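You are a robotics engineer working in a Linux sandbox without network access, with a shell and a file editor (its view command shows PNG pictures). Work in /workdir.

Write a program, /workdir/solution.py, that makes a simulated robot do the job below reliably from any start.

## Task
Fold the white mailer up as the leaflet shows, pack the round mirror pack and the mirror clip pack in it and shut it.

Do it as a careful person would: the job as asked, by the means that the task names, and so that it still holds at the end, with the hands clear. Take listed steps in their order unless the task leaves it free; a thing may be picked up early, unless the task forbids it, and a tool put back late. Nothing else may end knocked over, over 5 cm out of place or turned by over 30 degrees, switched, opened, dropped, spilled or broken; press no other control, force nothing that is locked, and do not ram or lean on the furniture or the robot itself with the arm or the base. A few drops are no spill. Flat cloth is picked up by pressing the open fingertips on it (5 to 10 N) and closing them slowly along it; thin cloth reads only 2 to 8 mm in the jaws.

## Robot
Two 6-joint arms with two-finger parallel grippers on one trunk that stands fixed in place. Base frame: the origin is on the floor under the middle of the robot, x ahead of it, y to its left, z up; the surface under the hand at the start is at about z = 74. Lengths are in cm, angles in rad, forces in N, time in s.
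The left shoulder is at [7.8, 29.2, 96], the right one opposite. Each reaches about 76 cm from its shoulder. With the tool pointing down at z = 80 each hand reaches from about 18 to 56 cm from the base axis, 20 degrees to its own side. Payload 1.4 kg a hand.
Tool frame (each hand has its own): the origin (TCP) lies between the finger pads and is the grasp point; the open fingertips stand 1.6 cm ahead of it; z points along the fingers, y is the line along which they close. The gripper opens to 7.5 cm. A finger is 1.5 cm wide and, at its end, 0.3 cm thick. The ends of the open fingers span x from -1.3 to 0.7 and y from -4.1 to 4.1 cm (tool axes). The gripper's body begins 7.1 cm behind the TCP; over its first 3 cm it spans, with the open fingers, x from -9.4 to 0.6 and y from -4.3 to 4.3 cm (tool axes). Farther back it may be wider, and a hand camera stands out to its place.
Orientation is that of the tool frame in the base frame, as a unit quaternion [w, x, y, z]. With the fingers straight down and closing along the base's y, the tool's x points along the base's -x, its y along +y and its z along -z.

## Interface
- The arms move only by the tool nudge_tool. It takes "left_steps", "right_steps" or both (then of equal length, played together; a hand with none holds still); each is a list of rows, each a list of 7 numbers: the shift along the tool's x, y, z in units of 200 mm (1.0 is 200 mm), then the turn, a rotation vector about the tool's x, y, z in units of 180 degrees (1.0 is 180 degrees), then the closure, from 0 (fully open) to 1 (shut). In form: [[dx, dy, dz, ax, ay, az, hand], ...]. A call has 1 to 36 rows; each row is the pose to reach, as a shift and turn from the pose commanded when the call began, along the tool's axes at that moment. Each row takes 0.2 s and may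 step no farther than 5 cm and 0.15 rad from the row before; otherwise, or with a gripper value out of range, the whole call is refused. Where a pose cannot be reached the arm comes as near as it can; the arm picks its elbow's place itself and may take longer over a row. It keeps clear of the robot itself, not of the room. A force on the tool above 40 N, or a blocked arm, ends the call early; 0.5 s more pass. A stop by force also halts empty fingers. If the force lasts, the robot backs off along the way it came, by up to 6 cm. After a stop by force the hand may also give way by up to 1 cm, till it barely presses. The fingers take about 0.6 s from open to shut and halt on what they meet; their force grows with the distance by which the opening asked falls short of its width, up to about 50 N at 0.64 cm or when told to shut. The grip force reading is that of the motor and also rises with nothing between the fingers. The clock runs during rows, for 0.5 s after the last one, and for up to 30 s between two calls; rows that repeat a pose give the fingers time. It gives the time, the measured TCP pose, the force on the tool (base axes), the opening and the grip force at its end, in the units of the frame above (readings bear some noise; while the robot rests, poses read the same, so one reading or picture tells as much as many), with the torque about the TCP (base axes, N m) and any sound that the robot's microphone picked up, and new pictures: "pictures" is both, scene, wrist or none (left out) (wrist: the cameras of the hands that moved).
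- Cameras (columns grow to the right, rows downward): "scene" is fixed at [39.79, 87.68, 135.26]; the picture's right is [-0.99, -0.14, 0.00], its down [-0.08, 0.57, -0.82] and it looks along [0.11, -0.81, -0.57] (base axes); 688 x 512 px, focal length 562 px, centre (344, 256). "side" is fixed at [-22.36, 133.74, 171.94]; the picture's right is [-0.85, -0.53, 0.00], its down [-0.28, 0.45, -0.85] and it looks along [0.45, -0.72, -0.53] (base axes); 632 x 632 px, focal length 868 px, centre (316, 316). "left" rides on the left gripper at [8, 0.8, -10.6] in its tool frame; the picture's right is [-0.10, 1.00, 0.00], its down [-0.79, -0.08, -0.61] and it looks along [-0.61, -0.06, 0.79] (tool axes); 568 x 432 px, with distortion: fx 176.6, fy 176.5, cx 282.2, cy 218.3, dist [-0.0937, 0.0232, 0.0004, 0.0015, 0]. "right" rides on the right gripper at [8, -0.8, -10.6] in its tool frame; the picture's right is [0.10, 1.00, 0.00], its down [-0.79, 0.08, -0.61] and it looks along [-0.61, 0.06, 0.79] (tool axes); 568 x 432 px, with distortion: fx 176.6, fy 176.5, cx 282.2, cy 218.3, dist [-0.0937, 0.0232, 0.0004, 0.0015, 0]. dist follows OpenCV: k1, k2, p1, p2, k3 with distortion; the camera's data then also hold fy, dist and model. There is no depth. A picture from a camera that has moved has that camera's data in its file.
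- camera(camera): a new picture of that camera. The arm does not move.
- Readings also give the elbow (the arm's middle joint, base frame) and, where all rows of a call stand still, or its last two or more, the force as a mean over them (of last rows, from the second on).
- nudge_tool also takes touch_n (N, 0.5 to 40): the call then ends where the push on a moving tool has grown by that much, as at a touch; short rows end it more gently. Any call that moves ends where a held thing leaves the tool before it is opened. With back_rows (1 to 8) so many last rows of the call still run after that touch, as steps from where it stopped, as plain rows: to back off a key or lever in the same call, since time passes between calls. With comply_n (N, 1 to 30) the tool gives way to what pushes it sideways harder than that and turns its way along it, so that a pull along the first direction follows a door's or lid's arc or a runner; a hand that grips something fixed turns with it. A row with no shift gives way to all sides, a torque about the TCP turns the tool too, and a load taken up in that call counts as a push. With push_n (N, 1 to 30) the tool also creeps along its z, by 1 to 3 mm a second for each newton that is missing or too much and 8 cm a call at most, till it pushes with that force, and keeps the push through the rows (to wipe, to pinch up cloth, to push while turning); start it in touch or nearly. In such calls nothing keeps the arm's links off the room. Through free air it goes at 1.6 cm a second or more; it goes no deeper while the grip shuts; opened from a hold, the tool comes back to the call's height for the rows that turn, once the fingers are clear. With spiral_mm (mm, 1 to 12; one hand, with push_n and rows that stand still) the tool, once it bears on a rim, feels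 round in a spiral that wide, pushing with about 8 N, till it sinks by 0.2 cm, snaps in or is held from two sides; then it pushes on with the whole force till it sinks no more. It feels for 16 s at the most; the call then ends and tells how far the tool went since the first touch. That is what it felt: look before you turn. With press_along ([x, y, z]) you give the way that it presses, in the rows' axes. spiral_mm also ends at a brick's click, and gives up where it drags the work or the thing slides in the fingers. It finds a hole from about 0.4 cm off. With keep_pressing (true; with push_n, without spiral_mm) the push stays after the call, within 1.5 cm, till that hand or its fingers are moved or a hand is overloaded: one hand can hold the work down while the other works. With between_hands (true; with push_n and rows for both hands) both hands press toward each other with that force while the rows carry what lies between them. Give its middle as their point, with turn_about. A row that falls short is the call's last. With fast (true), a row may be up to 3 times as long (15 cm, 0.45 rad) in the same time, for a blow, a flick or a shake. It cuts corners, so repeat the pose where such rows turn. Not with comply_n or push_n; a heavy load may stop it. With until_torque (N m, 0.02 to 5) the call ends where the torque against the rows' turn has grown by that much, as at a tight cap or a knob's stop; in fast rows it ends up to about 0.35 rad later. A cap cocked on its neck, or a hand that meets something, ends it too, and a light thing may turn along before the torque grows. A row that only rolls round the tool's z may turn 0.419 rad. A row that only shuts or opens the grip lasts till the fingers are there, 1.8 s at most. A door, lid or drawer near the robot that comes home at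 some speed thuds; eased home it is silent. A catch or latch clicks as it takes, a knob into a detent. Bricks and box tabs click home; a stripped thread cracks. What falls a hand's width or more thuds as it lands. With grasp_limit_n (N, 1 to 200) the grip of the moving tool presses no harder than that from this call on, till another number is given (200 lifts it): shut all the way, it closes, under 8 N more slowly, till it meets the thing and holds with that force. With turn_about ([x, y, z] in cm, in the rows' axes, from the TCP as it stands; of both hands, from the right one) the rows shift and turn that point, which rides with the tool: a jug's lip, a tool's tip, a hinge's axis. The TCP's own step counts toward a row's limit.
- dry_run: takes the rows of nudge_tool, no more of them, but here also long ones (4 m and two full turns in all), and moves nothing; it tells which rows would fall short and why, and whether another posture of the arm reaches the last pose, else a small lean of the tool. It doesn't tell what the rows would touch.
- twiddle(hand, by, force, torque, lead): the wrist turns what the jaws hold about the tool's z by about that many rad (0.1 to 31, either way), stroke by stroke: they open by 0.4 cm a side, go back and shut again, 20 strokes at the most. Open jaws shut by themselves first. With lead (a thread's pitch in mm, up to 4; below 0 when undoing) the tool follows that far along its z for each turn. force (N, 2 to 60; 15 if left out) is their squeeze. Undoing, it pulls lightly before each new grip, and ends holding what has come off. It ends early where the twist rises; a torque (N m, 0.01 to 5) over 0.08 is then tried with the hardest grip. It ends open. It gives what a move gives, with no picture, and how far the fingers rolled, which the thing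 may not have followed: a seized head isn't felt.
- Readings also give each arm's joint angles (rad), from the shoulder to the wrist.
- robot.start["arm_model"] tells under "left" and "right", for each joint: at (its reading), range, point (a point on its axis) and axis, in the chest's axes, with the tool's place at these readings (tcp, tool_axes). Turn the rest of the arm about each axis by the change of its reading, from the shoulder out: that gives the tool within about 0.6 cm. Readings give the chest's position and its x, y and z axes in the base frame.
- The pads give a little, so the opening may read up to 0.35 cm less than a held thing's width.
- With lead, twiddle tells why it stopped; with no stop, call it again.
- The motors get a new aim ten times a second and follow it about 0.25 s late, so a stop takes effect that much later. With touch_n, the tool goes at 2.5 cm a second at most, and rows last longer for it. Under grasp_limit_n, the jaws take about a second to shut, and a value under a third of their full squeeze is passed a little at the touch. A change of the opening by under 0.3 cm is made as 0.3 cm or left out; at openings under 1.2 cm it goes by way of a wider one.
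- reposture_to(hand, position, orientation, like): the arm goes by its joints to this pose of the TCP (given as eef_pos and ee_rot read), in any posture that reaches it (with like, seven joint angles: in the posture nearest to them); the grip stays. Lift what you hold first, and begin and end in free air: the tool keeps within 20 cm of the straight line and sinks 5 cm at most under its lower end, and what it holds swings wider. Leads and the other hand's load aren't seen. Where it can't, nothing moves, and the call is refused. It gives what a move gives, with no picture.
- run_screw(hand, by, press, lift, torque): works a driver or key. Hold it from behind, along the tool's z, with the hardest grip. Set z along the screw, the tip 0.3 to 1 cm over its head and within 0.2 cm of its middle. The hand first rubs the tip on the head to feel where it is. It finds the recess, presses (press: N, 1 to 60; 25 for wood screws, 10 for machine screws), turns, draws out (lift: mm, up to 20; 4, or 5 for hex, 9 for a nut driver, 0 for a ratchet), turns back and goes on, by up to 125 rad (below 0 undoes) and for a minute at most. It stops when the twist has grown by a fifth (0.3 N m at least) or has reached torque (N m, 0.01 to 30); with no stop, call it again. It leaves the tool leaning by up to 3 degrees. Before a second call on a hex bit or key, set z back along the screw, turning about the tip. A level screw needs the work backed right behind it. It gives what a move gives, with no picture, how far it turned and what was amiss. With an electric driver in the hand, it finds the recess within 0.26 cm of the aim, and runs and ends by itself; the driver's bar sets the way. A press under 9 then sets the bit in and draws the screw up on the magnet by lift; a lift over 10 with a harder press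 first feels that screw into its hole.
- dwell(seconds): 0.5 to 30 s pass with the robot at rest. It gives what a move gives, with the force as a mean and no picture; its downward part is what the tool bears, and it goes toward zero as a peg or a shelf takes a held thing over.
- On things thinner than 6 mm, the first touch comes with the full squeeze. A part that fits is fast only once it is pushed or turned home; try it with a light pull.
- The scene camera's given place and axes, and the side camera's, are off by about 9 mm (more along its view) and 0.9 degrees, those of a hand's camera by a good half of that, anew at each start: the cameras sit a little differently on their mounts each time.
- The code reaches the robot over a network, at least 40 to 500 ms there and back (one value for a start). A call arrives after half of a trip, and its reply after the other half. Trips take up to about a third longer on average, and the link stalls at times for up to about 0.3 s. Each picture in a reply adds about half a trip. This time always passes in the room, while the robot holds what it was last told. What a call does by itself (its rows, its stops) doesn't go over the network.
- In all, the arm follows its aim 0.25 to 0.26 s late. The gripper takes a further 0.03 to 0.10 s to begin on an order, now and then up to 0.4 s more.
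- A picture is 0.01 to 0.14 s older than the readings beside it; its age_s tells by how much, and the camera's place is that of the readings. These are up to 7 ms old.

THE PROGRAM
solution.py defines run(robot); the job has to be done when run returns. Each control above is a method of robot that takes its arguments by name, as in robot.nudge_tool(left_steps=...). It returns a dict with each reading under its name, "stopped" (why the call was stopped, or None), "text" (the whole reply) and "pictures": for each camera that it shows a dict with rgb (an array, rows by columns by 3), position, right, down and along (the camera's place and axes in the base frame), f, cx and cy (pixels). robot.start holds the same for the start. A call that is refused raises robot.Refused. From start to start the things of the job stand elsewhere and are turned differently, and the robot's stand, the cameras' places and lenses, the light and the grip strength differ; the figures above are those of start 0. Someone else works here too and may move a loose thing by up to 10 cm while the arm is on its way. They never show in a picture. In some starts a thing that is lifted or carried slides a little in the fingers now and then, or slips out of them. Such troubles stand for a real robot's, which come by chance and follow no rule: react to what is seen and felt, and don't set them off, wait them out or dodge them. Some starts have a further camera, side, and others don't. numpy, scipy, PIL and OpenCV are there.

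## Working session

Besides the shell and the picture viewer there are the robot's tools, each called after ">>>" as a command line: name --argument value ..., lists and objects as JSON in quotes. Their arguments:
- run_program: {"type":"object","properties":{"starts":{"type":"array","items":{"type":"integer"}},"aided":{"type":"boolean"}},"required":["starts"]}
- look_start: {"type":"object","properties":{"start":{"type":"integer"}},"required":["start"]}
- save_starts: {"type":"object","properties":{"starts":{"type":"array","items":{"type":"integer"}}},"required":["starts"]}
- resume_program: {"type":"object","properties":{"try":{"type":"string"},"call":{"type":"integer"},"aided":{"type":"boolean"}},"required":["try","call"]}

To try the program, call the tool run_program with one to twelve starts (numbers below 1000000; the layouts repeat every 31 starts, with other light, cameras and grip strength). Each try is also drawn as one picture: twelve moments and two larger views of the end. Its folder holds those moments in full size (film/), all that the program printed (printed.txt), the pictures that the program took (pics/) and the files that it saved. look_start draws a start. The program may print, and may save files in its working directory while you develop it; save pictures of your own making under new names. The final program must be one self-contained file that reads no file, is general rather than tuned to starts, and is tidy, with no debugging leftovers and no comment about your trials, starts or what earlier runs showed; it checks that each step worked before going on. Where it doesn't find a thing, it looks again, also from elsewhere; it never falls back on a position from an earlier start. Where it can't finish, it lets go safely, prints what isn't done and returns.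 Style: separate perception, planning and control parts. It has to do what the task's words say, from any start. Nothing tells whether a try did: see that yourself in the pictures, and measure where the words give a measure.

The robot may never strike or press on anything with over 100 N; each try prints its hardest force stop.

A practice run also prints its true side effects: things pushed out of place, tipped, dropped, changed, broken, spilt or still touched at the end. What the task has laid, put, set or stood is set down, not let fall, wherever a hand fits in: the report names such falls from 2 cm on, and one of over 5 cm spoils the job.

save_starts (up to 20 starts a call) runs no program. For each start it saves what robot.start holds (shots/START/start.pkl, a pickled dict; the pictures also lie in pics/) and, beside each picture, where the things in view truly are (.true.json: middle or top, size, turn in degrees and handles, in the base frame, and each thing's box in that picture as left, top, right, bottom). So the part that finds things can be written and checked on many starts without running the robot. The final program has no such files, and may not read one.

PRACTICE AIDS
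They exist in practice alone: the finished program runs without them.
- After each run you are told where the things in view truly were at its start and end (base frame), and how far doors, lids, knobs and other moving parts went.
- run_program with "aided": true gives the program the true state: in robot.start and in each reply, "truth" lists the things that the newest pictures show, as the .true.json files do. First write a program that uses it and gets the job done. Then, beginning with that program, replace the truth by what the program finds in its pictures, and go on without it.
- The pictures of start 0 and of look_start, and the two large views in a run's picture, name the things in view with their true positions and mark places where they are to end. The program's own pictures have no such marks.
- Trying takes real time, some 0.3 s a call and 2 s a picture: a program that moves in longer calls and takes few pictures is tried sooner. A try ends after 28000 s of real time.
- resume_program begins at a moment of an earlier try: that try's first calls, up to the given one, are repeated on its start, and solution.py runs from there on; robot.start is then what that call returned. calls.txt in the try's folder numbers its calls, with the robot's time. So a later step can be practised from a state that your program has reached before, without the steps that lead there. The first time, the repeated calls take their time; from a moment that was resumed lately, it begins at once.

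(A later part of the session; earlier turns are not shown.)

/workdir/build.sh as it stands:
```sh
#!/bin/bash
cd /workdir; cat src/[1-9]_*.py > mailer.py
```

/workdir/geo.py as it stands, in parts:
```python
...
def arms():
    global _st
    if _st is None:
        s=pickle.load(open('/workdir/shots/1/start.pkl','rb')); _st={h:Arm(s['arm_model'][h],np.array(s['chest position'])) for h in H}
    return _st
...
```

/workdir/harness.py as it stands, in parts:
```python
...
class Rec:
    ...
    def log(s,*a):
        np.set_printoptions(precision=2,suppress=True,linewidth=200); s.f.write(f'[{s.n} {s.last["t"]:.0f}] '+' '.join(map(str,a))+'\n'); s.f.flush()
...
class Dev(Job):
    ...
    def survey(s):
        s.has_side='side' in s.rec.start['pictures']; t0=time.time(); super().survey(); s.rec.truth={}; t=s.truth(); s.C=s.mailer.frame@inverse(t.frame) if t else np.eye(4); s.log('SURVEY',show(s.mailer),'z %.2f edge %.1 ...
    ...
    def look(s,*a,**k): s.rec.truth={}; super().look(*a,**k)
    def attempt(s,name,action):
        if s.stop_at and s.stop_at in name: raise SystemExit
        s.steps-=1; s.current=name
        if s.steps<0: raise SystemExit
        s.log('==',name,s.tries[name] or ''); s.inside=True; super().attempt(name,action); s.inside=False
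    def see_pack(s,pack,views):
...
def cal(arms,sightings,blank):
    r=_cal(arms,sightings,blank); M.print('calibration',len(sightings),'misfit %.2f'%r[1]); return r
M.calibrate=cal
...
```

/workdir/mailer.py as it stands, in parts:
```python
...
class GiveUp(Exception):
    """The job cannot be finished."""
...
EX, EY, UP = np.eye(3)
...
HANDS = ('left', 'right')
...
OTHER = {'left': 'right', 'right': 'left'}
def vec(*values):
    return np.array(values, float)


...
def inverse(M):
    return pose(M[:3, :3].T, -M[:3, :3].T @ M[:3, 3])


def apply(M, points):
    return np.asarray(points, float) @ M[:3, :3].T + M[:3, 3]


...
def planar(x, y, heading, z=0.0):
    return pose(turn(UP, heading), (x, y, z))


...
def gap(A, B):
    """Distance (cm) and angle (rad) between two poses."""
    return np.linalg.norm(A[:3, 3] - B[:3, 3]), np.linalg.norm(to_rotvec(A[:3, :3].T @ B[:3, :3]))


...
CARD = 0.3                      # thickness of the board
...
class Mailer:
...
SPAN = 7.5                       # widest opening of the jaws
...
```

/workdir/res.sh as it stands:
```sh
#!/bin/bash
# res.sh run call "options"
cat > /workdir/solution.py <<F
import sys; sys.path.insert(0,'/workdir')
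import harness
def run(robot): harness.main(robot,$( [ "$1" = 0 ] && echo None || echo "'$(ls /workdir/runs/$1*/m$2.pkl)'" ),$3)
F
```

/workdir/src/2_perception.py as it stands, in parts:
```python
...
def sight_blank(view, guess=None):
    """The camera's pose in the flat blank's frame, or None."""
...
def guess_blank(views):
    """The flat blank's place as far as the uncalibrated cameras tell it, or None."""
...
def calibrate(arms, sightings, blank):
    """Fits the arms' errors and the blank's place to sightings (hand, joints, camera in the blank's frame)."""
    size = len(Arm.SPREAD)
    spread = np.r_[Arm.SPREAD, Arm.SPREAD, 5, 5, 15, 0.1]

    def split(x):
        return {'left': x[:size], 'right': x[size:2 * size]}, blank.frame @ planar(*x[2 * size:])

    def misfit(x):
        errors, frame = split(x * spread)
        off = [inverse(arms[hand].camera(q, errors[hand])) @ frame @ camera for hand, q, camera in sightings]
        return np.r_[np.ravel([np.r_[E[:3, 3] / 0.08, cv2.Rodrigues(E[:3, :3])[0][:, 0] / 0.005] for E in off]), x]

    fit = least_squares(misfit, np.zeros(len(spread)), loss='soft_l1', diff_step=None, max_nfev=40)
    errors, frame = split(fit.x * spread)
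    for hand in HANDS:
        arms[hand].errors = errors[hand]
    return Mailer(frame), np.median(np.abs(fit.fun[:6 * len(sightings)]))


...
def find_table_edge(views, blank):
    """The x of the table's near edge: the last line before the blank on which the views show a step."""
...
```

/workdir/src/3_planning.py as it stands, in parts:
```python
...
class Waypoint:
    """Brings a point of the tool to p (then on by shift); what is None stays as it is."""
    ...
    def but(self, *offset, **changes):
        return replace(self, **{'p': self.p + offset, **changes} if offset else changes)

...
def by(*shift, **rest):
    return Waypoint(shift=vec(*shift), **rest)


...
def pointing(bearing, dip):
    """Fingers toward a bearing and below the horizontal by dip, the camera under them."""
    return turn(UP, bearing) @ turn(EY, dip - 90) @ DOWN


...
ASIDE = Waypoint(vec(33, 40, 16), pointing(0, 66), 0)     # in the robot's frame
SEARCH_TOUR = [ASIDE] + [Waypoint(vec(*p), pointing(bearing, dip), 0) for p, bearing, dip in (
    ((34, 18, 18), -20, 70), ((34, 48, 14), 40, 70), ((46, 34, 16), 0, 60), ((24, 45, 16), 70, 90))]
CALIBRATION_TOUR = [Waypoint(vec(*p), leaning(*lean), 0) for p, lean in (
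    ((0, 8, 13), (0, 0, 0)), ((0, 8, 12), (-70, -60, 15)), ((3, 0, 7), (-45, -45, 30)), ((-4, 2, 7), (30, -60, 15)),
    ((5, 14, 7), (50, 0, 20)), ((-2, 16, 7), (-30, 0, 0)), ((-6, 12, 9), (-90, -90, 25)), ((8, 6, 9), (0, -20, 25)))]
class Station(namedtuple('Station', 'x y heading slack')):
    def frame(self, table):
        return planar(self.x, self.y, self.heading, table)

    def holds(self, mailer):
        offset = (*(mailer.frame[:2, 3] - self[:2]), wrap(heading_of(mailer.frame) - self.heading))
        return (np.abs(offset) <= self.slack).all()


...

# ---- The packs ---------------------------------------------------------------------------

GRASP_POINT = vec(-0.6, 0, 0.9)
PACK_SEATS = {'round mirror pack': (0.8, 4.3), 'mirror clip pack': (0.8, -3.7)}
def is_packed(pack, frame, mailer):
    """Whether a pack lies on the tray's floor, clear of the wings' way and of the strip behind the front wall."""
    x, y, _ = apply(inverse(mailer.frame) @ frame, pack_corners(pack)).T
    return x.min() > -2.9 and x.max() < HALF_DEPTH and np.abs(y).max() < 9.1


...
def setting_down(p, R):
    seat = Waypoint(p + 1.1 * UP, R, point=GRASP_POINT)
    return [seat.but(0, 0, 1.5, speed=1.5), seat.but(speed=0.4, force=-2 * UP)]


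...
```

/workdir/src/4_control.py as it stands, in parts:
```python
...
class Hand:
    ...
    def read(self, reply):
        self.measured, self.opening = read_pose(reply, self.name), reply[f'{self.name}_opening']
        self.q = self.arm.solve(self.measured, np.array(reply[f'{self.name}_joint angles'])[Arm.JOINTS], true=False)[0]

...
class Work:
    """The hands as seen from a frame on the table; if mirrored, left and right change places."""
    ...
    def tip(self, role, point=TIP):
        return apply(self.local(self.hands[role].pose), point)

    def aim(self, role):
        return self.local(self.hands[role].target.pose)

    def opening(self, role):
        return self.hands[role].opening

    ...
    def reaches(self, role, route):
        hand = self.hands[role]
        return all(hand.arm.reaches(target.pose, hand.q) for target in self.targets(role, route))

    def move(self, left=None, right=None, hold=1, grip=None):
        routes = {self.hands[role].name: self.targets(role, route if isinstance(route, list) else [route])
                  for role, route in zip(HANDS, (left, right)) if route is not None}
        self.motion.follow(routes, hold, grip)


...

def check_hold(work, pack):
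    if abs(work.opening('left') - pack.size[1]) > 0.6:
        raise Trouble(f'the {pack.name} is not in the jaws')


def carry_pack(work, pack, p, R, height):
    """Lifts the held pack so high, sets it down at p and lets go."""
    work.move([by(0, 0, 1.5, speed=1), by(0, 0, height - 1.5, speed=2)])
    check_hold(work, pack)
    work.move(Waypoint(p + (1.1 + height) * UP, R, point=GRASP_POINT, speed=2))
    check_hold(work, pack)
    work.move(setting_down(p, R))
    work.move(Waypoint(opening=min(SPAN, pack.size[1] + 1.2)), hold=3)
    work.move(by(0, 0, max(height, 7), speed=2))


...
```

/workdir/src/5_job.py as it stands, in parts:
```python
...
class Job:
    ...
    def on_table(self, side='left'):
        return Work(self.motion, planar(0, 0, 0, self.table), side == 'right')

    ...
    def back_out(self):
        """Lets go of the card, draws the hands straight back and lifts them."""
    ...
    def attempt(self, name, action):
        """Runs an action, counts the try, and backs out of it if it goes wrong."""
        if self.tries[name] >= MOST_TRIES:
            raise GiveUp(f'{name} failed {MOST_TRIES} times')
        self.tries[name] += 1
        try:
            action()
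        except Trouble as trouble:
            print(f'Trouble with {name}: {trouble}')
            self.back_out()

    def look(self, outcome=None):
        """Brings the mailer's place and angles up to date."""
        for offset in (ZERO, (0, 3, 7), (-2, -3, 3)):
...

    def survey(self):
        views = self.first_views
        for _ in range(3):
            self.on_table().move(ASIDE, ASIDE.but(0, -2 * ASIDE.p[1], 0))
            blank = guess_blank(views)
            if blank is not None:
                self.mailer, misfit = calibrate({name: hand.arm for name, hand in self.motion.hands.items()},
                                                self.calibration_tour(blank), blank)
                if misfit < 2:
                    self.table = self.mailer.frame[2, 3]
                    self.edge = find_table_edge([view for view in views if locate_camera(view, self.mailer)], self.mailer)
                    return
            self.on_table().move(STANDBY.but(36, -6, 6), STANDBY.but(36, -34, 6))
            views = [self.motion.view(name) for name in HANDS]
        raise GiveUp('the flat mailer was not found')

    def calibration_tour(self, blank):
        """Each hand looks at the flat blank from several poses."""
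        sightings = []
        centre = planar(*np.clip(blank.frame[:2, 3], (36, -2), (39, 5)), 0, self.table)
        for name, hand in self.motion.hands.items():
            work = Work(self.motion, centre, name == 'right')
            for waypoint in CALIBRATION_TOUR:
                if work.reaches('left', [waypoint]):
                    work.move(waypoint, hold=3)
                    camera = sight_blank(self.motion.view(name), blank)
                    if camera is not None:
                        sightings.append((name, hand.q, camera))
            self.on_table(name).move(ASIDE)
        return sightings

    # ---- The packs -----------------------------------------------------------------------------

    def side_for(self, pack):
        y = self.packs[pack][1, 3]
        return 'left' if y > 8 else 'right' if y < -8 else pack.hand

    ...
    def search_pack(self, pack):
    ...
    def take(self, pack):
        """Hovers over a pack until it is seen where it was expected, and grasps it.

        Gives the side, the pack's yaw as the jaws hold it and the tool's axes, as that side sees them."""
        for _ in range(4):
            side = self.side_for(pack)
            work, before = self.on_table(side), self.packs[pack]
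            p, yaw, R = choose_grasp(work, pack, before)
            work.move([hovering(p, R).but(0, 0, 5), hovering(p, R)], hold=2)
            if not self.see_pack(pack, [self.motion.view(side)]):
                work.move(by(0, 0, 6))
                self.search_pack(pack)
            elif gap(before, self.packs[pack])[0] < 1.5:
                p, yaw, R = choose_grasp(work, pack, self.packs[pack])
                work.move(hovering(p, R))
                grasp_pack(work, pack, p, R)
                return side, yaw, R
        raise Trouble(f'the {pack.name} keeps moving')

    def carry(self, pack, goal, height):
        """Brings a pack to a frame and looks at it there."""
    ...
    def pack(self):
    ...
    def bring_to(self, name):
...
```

View /workdir/runs/081_start1/film.png

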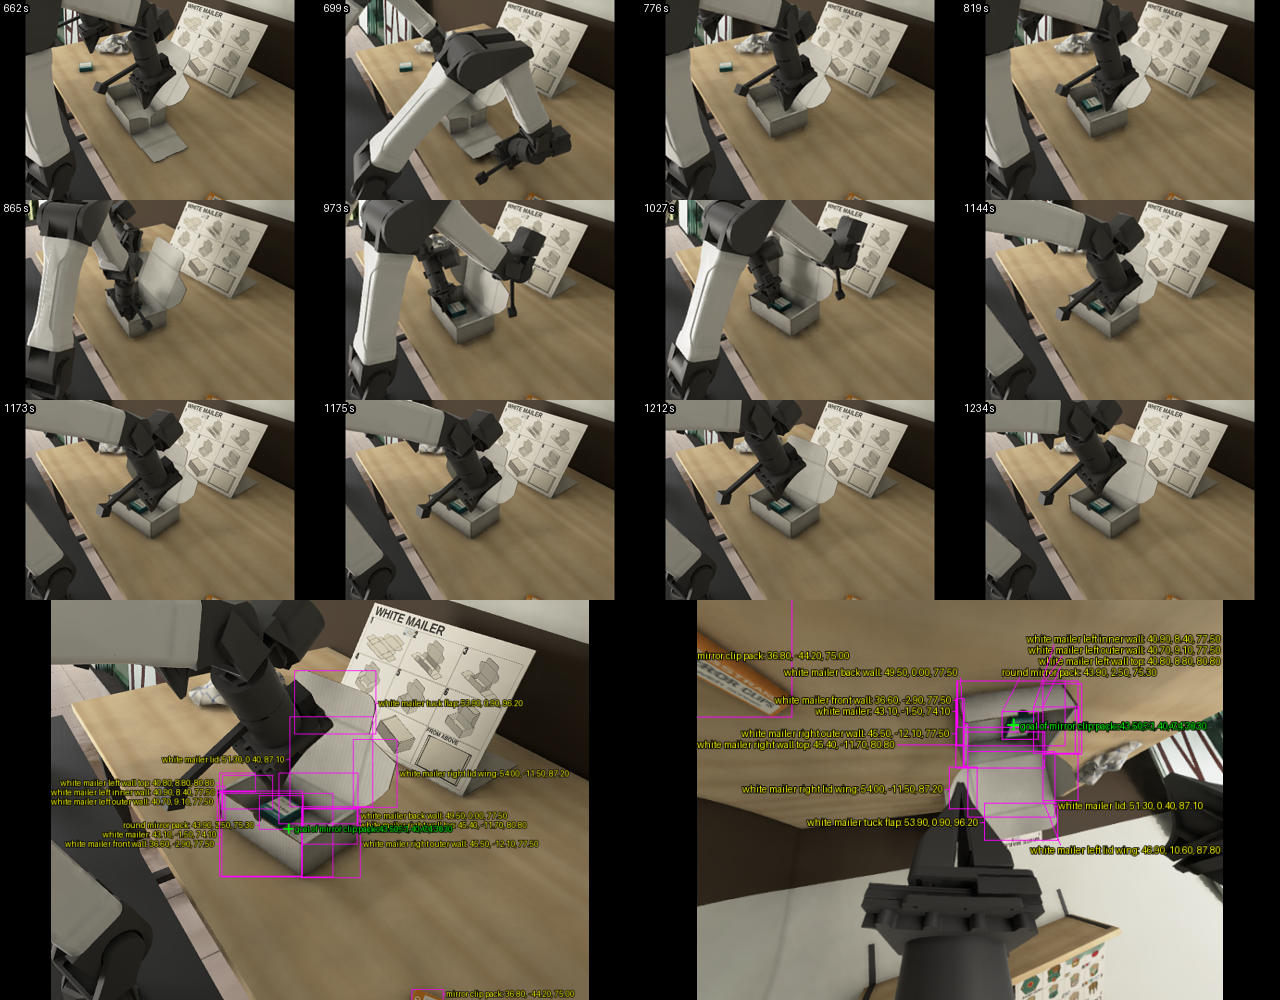

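```bash
cd /workdir && python - <<'E'
def sub(p,*pairs):
    s=open(p).read()
    for a,b in pairs:
        assert s.count(a)==1,(p,a,s.count(a)); s=s.replace(a,b)
    open(p,'w').write(s)
sub('src/2_perception.py',
('''    """Fits the arms' errors and the blank's place to sightings (hand, joints, camera in the blank's frame)."""
''','''    """Fits the arms' errors and the blank's place to sightings (hand, joints, camera in the blank's frame).

    Gives the blank, and how far from it each sighting still puts it."""
'''),
('''    fit = least_squares(misfit, np.zeros(len(spread)), loss='soft_l1', diff_step=None, max_nfev=40)
''','''    fit = least_squares(misfit, np.zeros(len(spread)), loss='soft_l1', max_nfev=40)
'''),
('''    return Mailer(frame), np.median(np.abs(fit.fun[:6 * len(sightings)]))
''','''    return Mailer(frame), [gap(frame, arms[hand].camera(q) @ inverse(camera))[0] for hand, q, camera in sightings]
'''))
s=open('src/5_job.py').read()
i=s.index('    def survey(self):'); j=s.index('    # ---- The packs ----')
s=s[:i]+'''    def survey(self):
        """Finds the flat blank, calibrates the arms on it and finds the table's edge."""
        hands, views = self.motion.hands, self.first_views
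        for _ in range(4):
            postures = {name: hand.q for name, hand in hands.items()}
            self.on_table().move(ASIDE, ASIDE.but(0, -2 * ASIDE.p[1], 0))
            blank = guess_blank(views)
            sightings = self.calibration_tour(blank) if blank else []
            if len(sightings) > len(CALIBRATION_TOUR) + 2:
                self.mailer, misses = calibrate({name: hand.arm for name, hand in hands.items()}, sightings, blank)
                if max(misses[-1], np.percentile(misses, 75)) < 0.5:
                    for name, view in zip(HANDS, views):
                        view.camera = hands[name].arm.camera(postures[name])
                    self.table, self.edge = self.mailer.frame[2, 3], find_table_edge(views, self.mailer)
                    return
            self.on_table().move(OVERVIEW, OVERVIEW.but(0, -2 * OVERVIEW.p[1], 0), hold=2)
            views = [self.motion.view(name) for name in HANDS]
        raise GiveUp('the flat mailer was not found')

    def calibration_tour(self, blank):
        """Each hand looks at the flat blank from several poses; a last look shows whether it has stayed put."""
        sightings = []
        centre = planar(*np.clip(blank.frame[:2, 3], (36, -2), (39, 5)), 0, self.table)
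        for name, tour in (('left', CALIBRATION_TOUR), ('right', CALIBRATION_TOUR), ('left', CALIBRATION_TOUR[:1])):
            work = Work(self.motion, centre, name == 'right')
            for waypoint in tour:
                if work.reaches('left', [waypoint]):
                    work.move(waypoint, hold=3)
                    camera = sight_blank(self.motion.view(name), blank)
                    if camera is not None:
                        sightings.append((name, self.motion.hands[name].q, camera))
            self.on_table(name).move(ASIDE)
        return sightings

'''+s[j:]
open('src/5_job.py','w').write(s)
sub('src/3_planning.py',
('''SEARCH_TOUR = ''','''OVERVIEW = Waypoint(vec(30, 14, 23), pointing(0, 88), 0)
SEARCH_TOUR = '''))
sub('src/4_control.py',
('''    work.move([by(0, 0, 1.5, speed=1), by(0, 0, height - 1.5, speed=2)])
    check_hold(work, pack)
    work.move(Waypoint(p + (1.1 + height) * UP, R, point=GRASP_POINT, speed=2))
    check_hold(work, pack)
    work.move(setting_down(p, R))
    work.move(Waypoint(opening=min(SPAN, pack.size[1] + 1.2)), hold=3)
    work.move(by(0, 0, max(height, 7), speed=2))
''','''    def set_down(spot, axes):
        work.move(Waypoint(spot + (1.1 + height) * UP, axes, point=GRASP_POINT, speed=2))
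        check_hold(work, pack)
        work.move(setting_down(spot, axes))
        check_hold(work, pack)
        work.move(Waypoint(opening=min(SPAN, pack.size[1] + 1.2)), hold=3)
        work.move(by(0, 0, max(height, 7), speed=2))

    origin = apply(work.aim('left'), GRASP_POINT) - 1.1 * UP, work.aim('left')[:3, :3]
    try:
        work.move([by(0, 0, 1.5, speed=1), by(0, 0, height - 1.5, speed=2)])
        check_hold(work, pack)
        set_down(p, R)
    except Trouble:
        if holds(work, pack):
            work.move(by(0, 0, 1.1 + height - work.tip('left', GRASP_POINT)[2], speed=1.5))
            set_down(*origin)
        raise
'''),
('''def check_hold(work, pack):
    if abs(work.opening('left') - pack.size[1]) > 0.6:
''','''def holds(work, pack):
    return abs(work.opening('left') - pack.size[1]) < 0.6


def check_hold(work, pack):
    if not holds(work, pack):
'''),
('''    """Lifts the held pack so high, sets it down at p and lets go."""''','''    """Lifts the held pack so high and sets it down at p; if the way is barred, where it came from."""'''))
sub('src/5_job.py',
('''        """Runs an action, counts the try, and backs out of it if it goes wrong."""''','''        """Runs an action, counts the try, and backs out of it if it goes wrong; tells whether it ran through."""'''),
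('''            action()
        except Trouble as trouble:
            print(f'Trouble with {name}: {trouble}')
            self.back_out()
''','''            action()
            return True
        except Trouble as trouble:
            print(f'Trouble with {name}: {trouble}')
            self.back_out()
            return False
'''),
('''            self.search_pack(pack)
            while not is_packed(pack, self.packs[pack], self.mailer):
                self.look()
                self.bring_to('tray')
                self.on_table(OTHER[self.side_for(pack)]).move(ASIDE)
                seat = self.mailer.frame @ planar(*PACK_SEATS[pack.name], 90, CARD)
                self.attempt(f'packing the {pack.name}', lambda: self.carry(pack, seat, 10))
''','''            set_down = False
            while not (set_down and is_packed(pack, self.packs[pack], self.mailer)):
                self.look()
                self.bring_to('tray')
                self.search_pack(pack)
                self.on_table(OTHER[self.side_for(pack)]).move(ASIDE)
                seat = self.mailer.frame @ planar(*PACK_SEATS[pack.name], 90, CARD)
                set_down = self.attempt(f'packing the {pack.name}', lambda: self.carry(pack, seat, 10))
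'''))
sub('harness.py',
("s.inside=True; super().attempt(name,action); s.inside=False","s.inside=True; r=super().attempt(name,action); s.inside=False; return r"),
("M.print('calibration',len(sightings),'misfit %.2f'%r[1]); return r","JOB[0].log('calibration',len(sightings),'median %.2f p75 %.2f max %.2f last %.2f'%(np.median(r[1]),np.percentile(r[1],75),max(r[1]),r[1][-1])); return r"))
E
./build.sh; cat t8.py
```

```text
from chk import *
import mailer as M, json, glob
from multiprocessing import Pool
def truth(s):
    t={}
    for f in glob.glob(f'shots/{s}/pics/*.true.json'):
        d=json.load(open(f)); d=d if isinstance(d,list) else d.get('things',d)
        for x in d: t[x['name']]=x
    return t
OK={'lifting a wing':('wing',),'raising the back':('left wing',),'front wall':('front',),'front ear':('front ear',),'back ear':('back ear',),'closing':('left','right'),'wing':('wing','lid'),'tuck':('tuck',),'lid':('lid','tuck','front','back'),'moving the mailer':('front',)}
class FJ(Job):
    def __init__(s,n,edge,only):
        s.f=Fake(); s.f.camera=lambda camera:dict(text='',pictures=ST['pictures']); super().__init__(s.f); t=truth(n); m=t['white mailer']; s.mailer=Mailer(planar(*m['centre'][:2],m['yaw']+90,74)); s.edge=edge; s.out=[]
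        s.packs={p:planar(*t[p.name]['centre'][:2],t[p.name]['yaw'],74) for p in PACKS}; s.only=only; s.name='start'; s.m0=s.mailer
    def flush(s,name):
        ok=sum([v for k,v in OK.items() if k in s.name],()); r=report(s.f,None if 'moving the mailer' in s.name else s.m0,ok,every=3) if s.f.rows else ''
        if r: s.out.append(f'{s.name}: {r}')
        s.f.rows=[]; s.name=name; s.m0=s.mailer
    def survey(s):
        M.sight_blank=lambda *a:None; s.on_table().move(ASIDE, ASIDE.but(0, -2 * ASIDE.p[1], 0)); s.calibration_tour(s.mailer)
    def observe(s,views,outcome): s.mailer=s.mailer.folded(outcome); s.latched|={h for h in HANDS if s.mailer[h+' outer']>80}; s.flush('after '+s.name); return True
    def see_pack(s,pack,views): return True
    def attempt(s,name,action):
        if s.only and s.only in name: s.flush(name); raise SystemExit
        s.flush(name); s.tries[name]+=1
        try: action()
        except Trouble as t: s.out.append(f'{name}: TROUBLE {t} @{len(s.f.rows)}')
        if s.tries[name]>2: raise SystemExit
M.check_hold=lambda *a:None
M.free_ground=lambda v,t,edge:(GRID_X>edge)&(GRID_X<edge+45)&(np.abs(GRID_Y)<66)
class NoView:
    def __init__(s,*a): pass
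M.View=NoView
E=pickle.load(open('v/edges.pkl','rb')) if glob.glob('v/edges.pkl') else None
def job(a):
    j=FJ(a[0],E[a[0]],a[1])
    try: j.run()
    except SystemExit: pass
    j.flush(''); return a[0],E[a[0]],j.out
if __name__=='__main__':
    for n,e,o in Pool(2).imap(job,[(n,sys.argv[2] if len(sys.argv)>2 else None) for n in eval(sys.argv[1])]): print(n,"edge",e," | ".join(o).replace("the ","").replace("mirror ",""))
```

```bash
cd /workdir && python - <<'E'
p='src/5_job.py'; s=open(p).read()
s=s.replace('''                self.look()
                self.bring_to('tray')
                self.search_pack(pack)
''','''                self.bring_to('tray')
                self.search_pack(pack)
''').replace('''lambda: self.carry(pack, seat, 10))
''','''lambda: self.carry(pack, seat, 10))
                self.look()
''')
open(p,'w').write(s)
p='t8.py'; s=open(p).read()
s=s.replace("        try: action()\n","        try: action(); return True\n").replace("M.check_hold=lambda *a:None","M.check_hold=lambda *a:None; M.sight_tuck=lambda v,m,r:(1,(r-28)/4)")
s=s.replace("M.sight_blank=lambda *a:None; s.on_table()","M.sight_blank=lambda *a:None; s.on_table().move(OVERVIEW, OVERVIEW.but(0, -2 * OVERVIEW.p[1], 0)); s.on_table()")
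open(p,'w').write(s)
E
./build.sh; OMP_NUM_THREADS=1 timeout 560 python t8.py "[0,7,20,30]" 2>&1 | cut -c1-600; ./res.sh 0 0 ""
```

```text
The mailer is folded, packed and shut.
The mailer is folded, packed and shut.
The mailer is folded, packed and shut.
The mailer is folded, packed and shut.
0 edge 27.5 raising back wall: lJ3=1.5 | lifting left wall: lf:lfe=0.0 lf:lbe=0.0 lbody:lwing=0.6 | righting back wall: lf:lbe=0.0 | closing left wall: lbody:lwing=0.0 lbody:lid=0.7 | lifting right wall: rf:rfe=0.0 rf:rbe=0.0 rbody:rwing=0.2 | packing round pack: lf:back=0.4 lf:lid=0.4 | creasing left wing: rf:front=0.0 rbody:front=0.4 | folding left wing: rf:front=0.0 rbody:front=0.4 lf:tuck=0.2 lbody:lwing=0.2 | creasing right wing: lf:front=0.0 lbody:front=0.4 | folding right wing: lf:front=0.0 lbody:front=0.4 rf:tuck=0.2 rbody:rwing=0.2 | creasing tuck flap: rf:front=0.0 rbody:front=0.4 | 
7 edge 17.5 raising back wall: lJ3=2.1 | lifting left wall: lf:lfe=0.0 lf:lbe=0.0 lbody:lwing=0.6 | righting back wall: lf:lbe=0.0 | closing left wall: lbody:lwing=0.0 lbody:lid=0.7 | lifting right wall: rf:rfe=0.0 rf:rbe=0.0 rbody:rwing=0.2 | packing round pack: lf:back=0.4 lf:lid=0.4 | creasing left wing: rf:front=0.0 rbody:front=0.4 | folding left wing: rf:front=0.0 rbody:front=0.4 lf:tuck=0.2 lbody:lwing=0.2 | creasing right wing: lf:front=0.0 lbody:front=0.4 | folding right wing: lf:front=0.0 lbody:front=0.4 rf:tuck=0.2 rbody:rwing=0.2 | creasing tuck flap: rf:front=0.0 rbody:front=0.4 | 
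20 edge 17.5 raising back wall: lJ3=2.1 | lifting left wall: lf:lfe=0.0 lf:lbe=0.0 lbody:lwing=0.6 | righting back wall: lf:lbe=0.0 | closing left wall: lbody:lwing=0.0 lbody:lid=0.7 | lifting right wall: rf:rfe=0.0 rf:rbe=0.0 rbody:rwing=0.2 | packing round pack: lf:back=0.4 lf:lid=0.4 | creasing left wing: rf:front=0.0 rbody:front=0.4 | folding left wing: rf:front=0.0 rbody:front=0.4 lf:tuck=0.2 lbody:lwing=0.2 | creasing right wing: lf:front=0.0 lbody:front=0.4 | folding right wing: lf:front=0.0 lbody:front=0.4 rf:tuck=0.2 rbody:rwing=0.2 | creasing tuck flap: rf:front=0.0 rbody:front=0.4 |
30 edge 31.5 lifting left wall: lf:lfe=0.0 lf:lbe=0.0 lbody:lwing=0.6 | righting back wall: lf:lbe=0.0 | closing left wall: lbody:lwing=0.0 lbody:lid=0.7 | lifting right wall: rf:rfe=0.0 rf:rbe=0.0 rbody:rwing=0.2 | packing round pack: lf:back=0.4 lf:lid=0.4 | creasing left wing: rf:front=0.0 rbody:front=0.4 | folding left wing: rf:front=0.0 rbody:front=0.4 lf:tuck=0.2 lbody:lwing=0.2 | creasing right wing: lf:front=0.0 lbody:front=0.4 | folding right wing: lf:front=0.0 lbody:front=0.4 rf:tuck=0.2 rbody:rwing=0.2 | creasing tuck flap: rf:front=0.0 rbody:front=0.4 | moving mailer for shut: lEXT
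```

>>> run_program --starts '[7,30,20]' --aided true

```text
start 7: the program ran to its end; ended at 1515 s after 585 calls; force stops 0; side effects: none; picture: runs/082_start7/film.png
truly, at the start (base frame, cm): white mailer middle [29.2, 18.0, 74.1], turned -105.0 degrees; round mirror pack middle [32.4, 49.8, 75.0], turned 67.0 degrees; white mailer inside top [29.6, 17.9, 74.3], turned -105.0 degrees; mirror clip pack middle [39.0, -17.5, 75.0], turned -149.0 degrees; white mailer right wall top middle [24.6, 0.7, 74.1], turned to 0.0 degrees (shut 90.0, open 0.0); white mailer right outer wall middle [25.5, 4.2, 74.1], turned to 0.0 degrees (shut 90.0, open 0.0); white mailer left inner wall middle [34.9, 38.7, 74.1], turned to 0.0 degrees (shut 90.0, open 0.0); white mailer right inner wall middle [23.6, -2.8, 74.1], turned to 0.0 degrees (shut 90.0, open 0.0); white mailer left wall top middle [33.9, 35.2, 74.1], turned to 0.0 degrees (shut 90.0, open 0.0); white mailer right back ear middle [35.3, 2.4, 74.1], turned to 0.0 degrees (shut 90.0, open 0.0); white mailer left outer wall middle [32.9, 31.7, 74.1], turned to 0.0 degrees (shut 90.0, open 0.0); white mailer right front ear middle [16.2, 7.5, 74.1], turned to -0.0 degrees (shut 90.0, open 0.0); white mailer left front ear middle [23.2, 33.6, 74.1], turned to -0.0 degrees (shut 90.0, open 0.0); white mailer left back ear middle [42.3, 28.4, 74.1], turned to 0.0 degrees (shut 90.0, open 0.0); white mailer back wall middle [38.9, 15.3, 74.1], turned to -0.0 degrees (shut 90.0, open 0.0); white mailer right lid wing middle [45.3, 1.0, 74.1], turned to 0.0 degrees (shut 90.0, open 0.0)
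truly, at the end (base frame, cm): white mailer middle [29.2, -22.6, 74.1], turned 0.0 degrees; round mirror pack middle [24.6, -22.3, 75.3], turned 90.0 degrees; white mailer inside top [29.2, -22.2, 74.3], turned 0.0 degrees; mirror clip pack middle [32.9, -22.5, 75.3], turned -1.0 degrees; white mailer tuck flap middle [29.2, -19.1, 94.8], turned to 68.6 degrees (shut 90.0, open 0.0); white mailer lid middle [29.2, -16.1, 87.3], turned to 2.7 degrees (shut 90.0, open 0.0); white mailer left lid wing middle [19.7, -18.5, 87.4], turned to 95.7 degrees (shut 90.0, open 0.0); white mailer right lid wing middle [38.5, -18.6, 87.4], turned to 99.4 degrees (shut 90.0, open 0.0); white mailer left wall top middle [18.6, -22.5, 80.8], turned to 90.7 degrees (shut 90.0, open 0.0); white mailer right wall top middle [39.7, -22.6, 80.9], turned to 82.0 degrees (shut 90.0, open 0.0); white mailer back wall middle [29.2, -15.9, 77.5], turned to 89.3 degrees (shut 90.0, open 0.0); white mailer front wall middle [29.1, -29.2, 77.5], turned to 90.1 degrees (shut 90.0, open 0.0); white mailer left inner wall middle [19.0, -22.5, 77.5], turned to 88.7 degrees (shut 90.0, open 0.0); white mailer right inner wall middle [39.3, -22.6, 77.6], turned to 97.3 degrees (shut 90.0, open 0.0); white mailer left outer wall middle [18.3, -22.5, 77.5], turned to 89.6 degrees (shut 90.0, open 0.0); white mailer right outer wall middle [40.0, -22.6, 77.5], turned to 89.6 degrees (shut 90.0, open 0.0)
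truly, parts that move: white mailer right wall top turns from 90 (shut) to 0 (open) degrees: 0 at the start, -1.3 to 99.5 on the way, 82 at the end; white mailer right outer wall turns from 90 (shut) to 0 (open) degrees: 0 at the start, -0.1 to 90.4 on the way, 89.6 at the end; white mailer left inner wall turns from 90 (shut) to 0 (open) degrees: 0 at the start, -0.1 to 105.2 on the way, 88.7 at the end; white mailer right inner wall turns from 90 (shut) to 0 (open) degrees: 0 at the start, -0.1 to 107.7 on the way, 97.3 at the end; white mailer left wall top turns from 90 (shut) to 0 (open) degrees: 0 at the start, -1.6 to 99.4 on the way, 90.7 at the end; white mailer right back ear turns from 90 (shut) to 0 (open) degrees: 0 at the start, -71.7 to 138.2 on the way, 89.6 at the end; white mailer left outer wall turns from 90 (shut) to 0 (open) degrees: 0 at the start, -0.1 to 90.4 on the way, 89.6 at the end; white mailer right front ear turns from 90 (shut) to 0 (open) degrees: -0 at the start, -71.3 to 137.7 on the way, 89.6 at the end
Trouble with packing the round mirror pack: the round mirror pack is not in the jaws
Trouble with creasing the right wing: the jaws missed the flap
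Gave up (the mailer is lost from sight). Not done: shutting the lid.

start 30: the program ran to its end; ended at 1416 s after 532 calls; force stops 0; side effects: mailer left dust is still touched; picture: runs/082_start30/film.png
truly, at the start (base frame, cm): white mailer middle [46.3, 18.4, 74.1], turned -63.0 degrees; round mirror pack middle [49.8, 46.9, 75.0], turned 85.0 degrees; white mailer inside top [46.7, 18.6, 74.3], turned -63.0 degrees; mirror clip pack middle [55.6, -23.0, 75.0], turned 138.0 degrees; white mailer left inner wall middle [36.4, 37.5, 74.1], turned to 0.0 degrees (shut 90.0, open 0.0); white mailer left wall top middle [38.1, 34.3, 74.1], turned to 0.0 degrees (shut 90.0, open 0.0); white mailer left outer wall middle [39.8, 31.0, 74.1], turned to 0.0 degrees (shut 90.0, open 0.0); white mailer left front ear middle [31.4, 25.8, 74.1], turned to -0.0 degrees (shut 90.0, open 0.0); white mailer left back ear middle [48.9, 34.9, 74.1], turned to 0.0 degrees (shut 90.0, open 0.0); white mailer left lid wing middle [58.4, 38.4, 74.1], turned to 0.0 degrees (shut 90.0, open 0.0)
truly, at the end (base frame, cm): white mailer middle [31.2, -23.4, 73.8], turned -11.0 degrees; white mailer inside top [31.2, -23.0, 73.9], turned -11.0 degrees; white mailer right lid wing middle [34.3, -21.0, 90.0], turned to 100.7 degrees (shut 90.0, open 0.0); white mailer tuck flap middle [22.8, -19.9, 92.7], turned to 68.2 degrees (shut 90.0, open 0.0); white mailer lid middle [26.5, -16.9, 86.2], turned to 1.8 degrees (shut 90.0, open 0.0); white mailer right wall top middle [37.6, -25.2, 84.3], turned to 81.5 degrees (shut 90.0, open 0.0); white mailer right inner wall middle [38.7, -25.2, 81.2], turned to 97.8 degrees (shut 90.0, open 0.0); white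 mailer right outer wall middle [39.4, -25.3, 81.4], turned to 89.6 degrees (shut 90.0, open 0.0); white mailer back wall middle [30.8, -16.8, 77.3], turned to 89.4 degrees (shut 90.0, open 0.0); white mailer front wall middle [28.7, -30.0, 76.3], turned to 90.0 degrees (shut 90.0, open 0.0); white mailer left outer wall middle [20.1, -21.6, 72.2], turned to 89.6 degrees (shut 90.0, open 0.0)
truly, parts that move: white mailer left inner wall turns from 90 (shut) to 0 (open) degrees: 0 at the start, -0.1 to 113.5 on the way, 89.9 at the end; white mailer left wall top turns from 90 (shut) to 0 (open) degrees: 0 at the start, -1.4 to 96 on the way, 89.6 at the end; white mailer left outer wall turns from 90 (shut) to 0 (open) degrees: 0 at the start, -0.1 to 90.2 on the way, 89.6 at the end; white mailer left front ear turns from 90 (shut) to 0 (open) degrees: -0 at the start, -24.7 to 138.6 on the way, 89.6 at the end; white mailer left back ear turns from 90 (shut) to 0 (open) degrees: 0 at the start, -71.7 to 141.3 on the way, 89.6 at the end; white mailer left lid wing turns from 90 (shut) to 0 (open) degrees: 0 at the start, 0 to 169.1 on the way, 101 at the end; white mailer front wall turns from 90 (shut) to 0 (open) degrees: 0 at the start, 0 to 145.4 on the way, 90 at the end; white mailer back wall turns from 90 (shut) to 0 (open) degrees: -0 at the start, -0.1 to 159.1 on the way, 89.4 at the end
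Trouble with packing the round mirror pack: the round mirror pack is not in the jaws
Gave up (the mailer is lost from sight). Not done: shutting the lid.

start 20: the program ran to its end; ended at 1756 s after 578 calls; force stops 0; side effects: none; picture: runs/082_start20/film.png
truly, at the start (base frame, cm): white mailer middle [39.7, 22.3, 74.1], turned -55.0 degrees; round mirror pack middle [35.0, 51.2, 75.0], turned -180.0 degrees; white mailer inside top [40.0, 22.6, 74.3], turned -55.0 degrees; mirror clip pack middle [43.4, -19.6, 75.0], turned -35.0 degrees; white mailer left outer wall middle [31.4, 33.9, 74.1], turned to 0.0 degrees (shut 90.0, open 0.0); white mailer left wall top middle [29.3, 36.9, 74.1], turned to 0.0 degrees (shut 90.0, open 0.0); white mailer left inner wall middle [27.2, 39.9, 74.1], turned to 0.0 degrees (shut 90.0, open 0.0); white mailer left front ear middle [23.8, 27.6, 74.1], turned to -0.0 degrees (shut 90.0, open 0.0); white mailer left back ear middle [39.9, 39.0, 74.1], turned to 0.0 degrees (shut 90.0, open 0.0); white mailer front wall middle [31.5, 16.5, 74.1], turned to 0.0 degrees (shut 90.0, open 0.0); white mailer back wall middle [47.8, 28.1, 74.1], turned to -0.0 degrees (shut 90.0, open 0.0); white mailer left lid wing middle [48.9, 43.9, 74.1], turned to 0.0 degrees (shut 90.0, open 0.0); white mailer lid middle [55.8, 33.8, 74.1], turned to 0.0 degrees (shut 90.0, open 0.0); white mailer right outer wall middle [47.9, 10.7, 74.1], turned to 0.0 degrees (shut 90.0, open 0.0); white mailer right front ear middle [39.4, 5.6, 74.1], turned to -0.0 degrees (shut 90.0, open 0.0); white mailer right back ear middle [55.5, 17.0, 74.1], turned to 0.0 degrees (shut 90.0, open 0.0)
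truly, at the end (base frame, cm): white mailer middle [27.7, -24.1, 74.1], turned -1.0 degrees; round mirror pack middle [23.1, -23.6, 75.3], turned 180.0 degrees; white mailer inside top [27.7, -23.7, 74.3], turned -1.0 degrees; white mailer tuck flap middle [27.7, -20.5, 94.8], turned to 68.5 degrees (shut 90.0, open 0.0); white mailer lid middle [27.8, -17.5, 87.3], turned to 2.1 degrees (shut 90.0, open 0.0); white mailer left lid wing middle [18.3, -19.9, 87.4], turned to 97.1 degrees (shut 90.0, open 0.0); white mailer back wall middle [27.8, -17.4, 77.5], turned to 89.4 degrees (shut 90.0, open 0.0); white mailer right wall top middle [38.2, -24.2, 80.8], turned to 91.6 degrees (shut 90.0, open 0.0); white mailer left wall top middle [17.2, -23.9, 80.8], turned to 91.3 degrees (shut 90.0, open 0.0); white mailer front wall middle [27.6, -30.7, 77.5], turned to 90.5 degrees (shut 90.0, open 0.0); white mailer right inner wall middle [37.8, -24.2, 77.5], turned to 87.8 degrees (shut 90.0, open 0.0); white mailer left inner wall middle [17.5, -24.0, 77.5], turned to 88.1 degrees (shut 90.0, open 0.0); white mailer right outer wall middle [38.5, -24.2, 77.5], turned to 89.6 degrees (shut 90.0, open 0.0); white mailer left outer wall middle [16.8, -23.9, 77.5], turned to 89.6 degrees (shut 90.0, open 0.0)
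truly, parts that move: white mailer left outer wall turns from 90 (shut) to 0 (open) degrees: 0 at the start, -0.1 to 90.4 on the way, 89.6 at the end; white mailer left wall top turns from 90 (shut) to 0 (open) degrees: 0 at the start, -1.7 to 99.5 on the way, 91.3 at the end; white mailer left inner wall turns from 90 (shut) to 0 (open) degrees: 0 at the start, -0.1 to 111.3 on the way, 88.1 at the end; white mailer left front ear turns from 90 (shut) to 0 (open) degrees: -0 at the start, -71.8 to 137.6 on the way, 89.6 at the end; white mailer left back ear turns from 90 (shut) to 0 (open) degrees: 0 at the start, -70.9 to 143 on the way, 89.6 at the end; white mailer front wall turns from 90 (shut) to 0 (open) degrees: 0 at the start, 0 to 159.2 on the way, 90.5 at the end; white mailer back wall turns from 90 (shut) to 0 (open) degrees: -0 at the start, -0.1 to 158.9 on the way, 89.4 at the end; white mailer left lid wing turns from 90 (shut) to 0 (open) degrees: 0 at the start, 0 to 165.8 on the way, 97.1 at the end
Gave up (the mailer is lost from sight). Not done: shutting the lid.
```

```bash
cd /workdir; cat runs/082_start7/log.txt | cut -c1-150
```

```text
[38 77] calibration 16 median 0.13 p75 0.18 max 0.65 last 0.12
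[40 77] SURVEY (28.9 18.1 -14.0)  z 74.03 edge 16.5 true (29.2 18.0 -15.2)  51s
[42 83]   pack round  [31.57 50.21 74.03] 159 true [31.32 50.   75.03] 67.0 0
[45 86]   pack mirror [ 38.43 -17.44  74.03] 32 true [ 39.41 -17.14  75.03] 31.0 0
[46 88] == moving the mirror clip pack aside 
[50 92]   pack mirror [ 39.28 -17.    74.03] 31 true [ 39.41 -17.14  75.03] 31.0 0
[59 109]   pack mirror [ 28.68 -33.    74.03] 19 true [ 29.36 -33.17  75.03] 19.0 0
[65 114]    (28.9 18.1 -14.0)  
[65 114] == moving the mailer for back 
[79 137]    (32.6 8.5 -2.2) lfe=-3 
[79 137] == moving the mailer for back 1
[87 152]    (33.2 7.1 -0.9)  
[87 152] == lifting a wing 
[99 181]    (33.1 7.0 -1.2) lw=19 
[99 181] == raising the back wall 
[113 247]    (32.7 7.1 0.8) b=86 l=-29 lbe=-39 lw=14 rbe=-39 
[113 247] == moving the mailer for front 
[125 270]    (39.4 2.2 0.5)  
[125 270] == lifting the front wall 
[139 312]    (39.4 2.3 0.6) f=5 
[139 312] == lifting the front wall 1
[155 364]    (39.5 2.3 0.7) f=19 
[155 364] == raising the front wall 
[167 421]    (40.1 2.4 -2.3) f=95 lfe=-40 rfe=-41 
[167 421] == easing the front wall 
[175 444]    (40.1 2.4 -2.2) f=87 
[175 444] == folding the left front ear 
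[185 486]    (40.6 2.1 -4.2) f=94 lfe=-0 | TRUE lfe=4 
[185 486] == easing the front wall 1
[193 508]    (40.6 2.2 -4.0) f=84 
[193 508] == folding the left front ear 1
[203 549]    (40.6 2.1 -4.1) lfe=85 
[203 549] == folding the left back ear 
[214 594]    (40.6 2.1 -4.2) lbe=85 
[214 594] == folding the right front ear 
[224 636]    (40.6 2.3 -3.9) rfe=82 
[224 636] == folding the right back ear 
[235 682]    (40.6 2.3 -4.0) b=76 rbe=82 
[235 682] == lifting the left wall 
[247 707]    (40.5 2.4 -4.0) li=9 
[247 707] == righting the back wall 
[257 724]    (40.7 2.3 -3.1) b=92 
[257 724] == righting the front wall 
[267 740]    (40.7 2.2 -3.2) f=92 
[267 740] == closing the left wall 
[274 768]   ! heard: click, click
[285 792]    (40.8 2.4 -3.2) f=89 lfe=90 lbe=90 lo=90 lt=90 li=90 
[285 792] == lifting the right wall 
[297 817]    (40.7 2.1 -3.2) ri=9 
[297 817] == closing the right wall 
[300 836]   ! stopped in row 27 (right hand): the held thing left the tool; the commanded pose is now the measured one
[300 836]   STOP stopped in row 27 (right hand): the held thing left the tool; the commanded pose is now the measured one
[308 861]   ! heard: click, click
[315 870]    (40.4 0.8 -2.8) rfe=90 rbe=90 ro=90 rt=90 ri=90 
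[317 873]   pack round  [31.42 50.37 74.03] 158 true [31.32 50.   75.03] 67.0 0
[319 877] == packing the round mirror pack 
[321 880]   pack round  [31.47 50.06 74.03] 157 true [31.32 50.   75.03] 67.0 0
[324 889] PRINT Trouble with packing the round mirror pack: the round mirror pack is not in the jaws
[336 901]    (40.3 0.8 -2.8)  
[338 904]   pack round  [31.45 50.38 74.03] 69 true [31.32 50.   75.03] 67.0 0
[340 908] == packing the round mirror pack 1
[342 911]   pack round  [31.26 50.29 74.03] 68 true [31.32 50.   75.03] 67.0 0
[351 931]   pack round  [41.1   4.67 74.33] 86 true [41.02  5.1  75.33] 176.0 0
[357 939]    (40.3 0.8 -2.8)  
[359 942]   pack mirror [ 28.5  -32.99  74.03] 20 true [ 29.36 -33.17  75.03] 19.0 0
[361 946] == packing the mirror clip pack 
[363 948]   pack mirror [ 28.63 -32.98  74.03] 19 true [ 29.36 -33.17  75.03] 19.0 0
[372 968]   pack mirror [40.97 -2.42 74.33] 88 true [40.59 -2.91 75.33] 87.0 0
[378 976]    (40.3 0.8 -2.8)  
[383 978]    (40.3 0.7 -2.8)  
[383 978] == creasing the left wing 
[398 1017]    (40.6 0.8 -4.1) l=-18 lw=60 
[398 1017] == folding the left wing 
[401 1036]   ! stopped in row 1 (left hand): the held thing left the tool; the commanded pose is now the measured one
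[401 1036]   STOP stopped in row 1 (left hand): the held thing left the tool; the commanded pose is now the measured one
[409 1063]    (41.0 0.2 -7.9) tk=5 lw=97 | TRUE tk=0 
[410 1066] == moving the mailer for lid flaps 
[420 1085]    (40.6 -0.0 -1.0)  
[420 1085] == creasing the right wing 
[424 1103] PRINT Trouble with creasing the right wing: the jaws missed the flap
[437 1118]    (40.6 0.1 -0.1)  
[437 1118] == creasing the right wing 1
[452 1159]    (40.7 0.0 -0.3) rw=57 
[452 1159] == folding the right wing 
[463 1204]    (41.2 0.5 3.7) rw=101 
[464 1208] == moving the mailer for tuck 
[474 1226]    (42.0 -2.0 19.3)  
[474 1226] == creasing the tuck flap 
[489 1285]    (42.0 -2.1 19.0) tk=59 
[490 1288] == moving the mailer for shut 
[500 1311]    (38.5 -2.1 89.9) rw=104 
[500 1311] == lowering the lid 
[512 1339]    (38.5 -2.5 88.9) l=16 tk=56 
[512 1339] == shutting the lid 
[526 1365]    tuck 36 [0.6 1. ] | TRUE 34 107 [0.3 1.5]
[531 1368]    tuck 32 [0.4 0.2] | TRUE 30 108 [0.4 0.5]
[536 1370]    tuck 35 [-0.5  0.2] | TRUE 33 115 [1.1 0.9]
[541 1373]    tuck 38 [-0.4  1.2] | TRUE 35 115 [1.2 1.4]
[546 1376]    tuck 38 [1.3 1.5] | TRUE 36 115 [1.2 1.5]
[551 1378]    tuck 34 [1.1 0.7] | TRUE 32 115 [1.2 0.9]
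[556 1381]    tuck 30 [ 1.2 -0.8] | TRUE 26 115 [ 1.1 -0.3]
[561 1384]    tuck 26 [ 1.  -1.9] | TRUE 22 115 [ 1.2 -1.2]
[569 1421]    LOST | TRUE l=0 tk=88 off(23.8 -7.1 -2.6) TILT 2 30s
[574 1450]    LOST | TRUE l=-16 tk=89 off(25.1 -7.9 -2.3) TILT 16 32s
[579 1480]    LOST | TRUE l=-14 tk=89 off(20.4 -9.5 -3.4) TILT 14 30s
[579 1480] PRINT Gave up (the mailer is lost from sight). Not done: shutting the lid.
[585 1515] END
```

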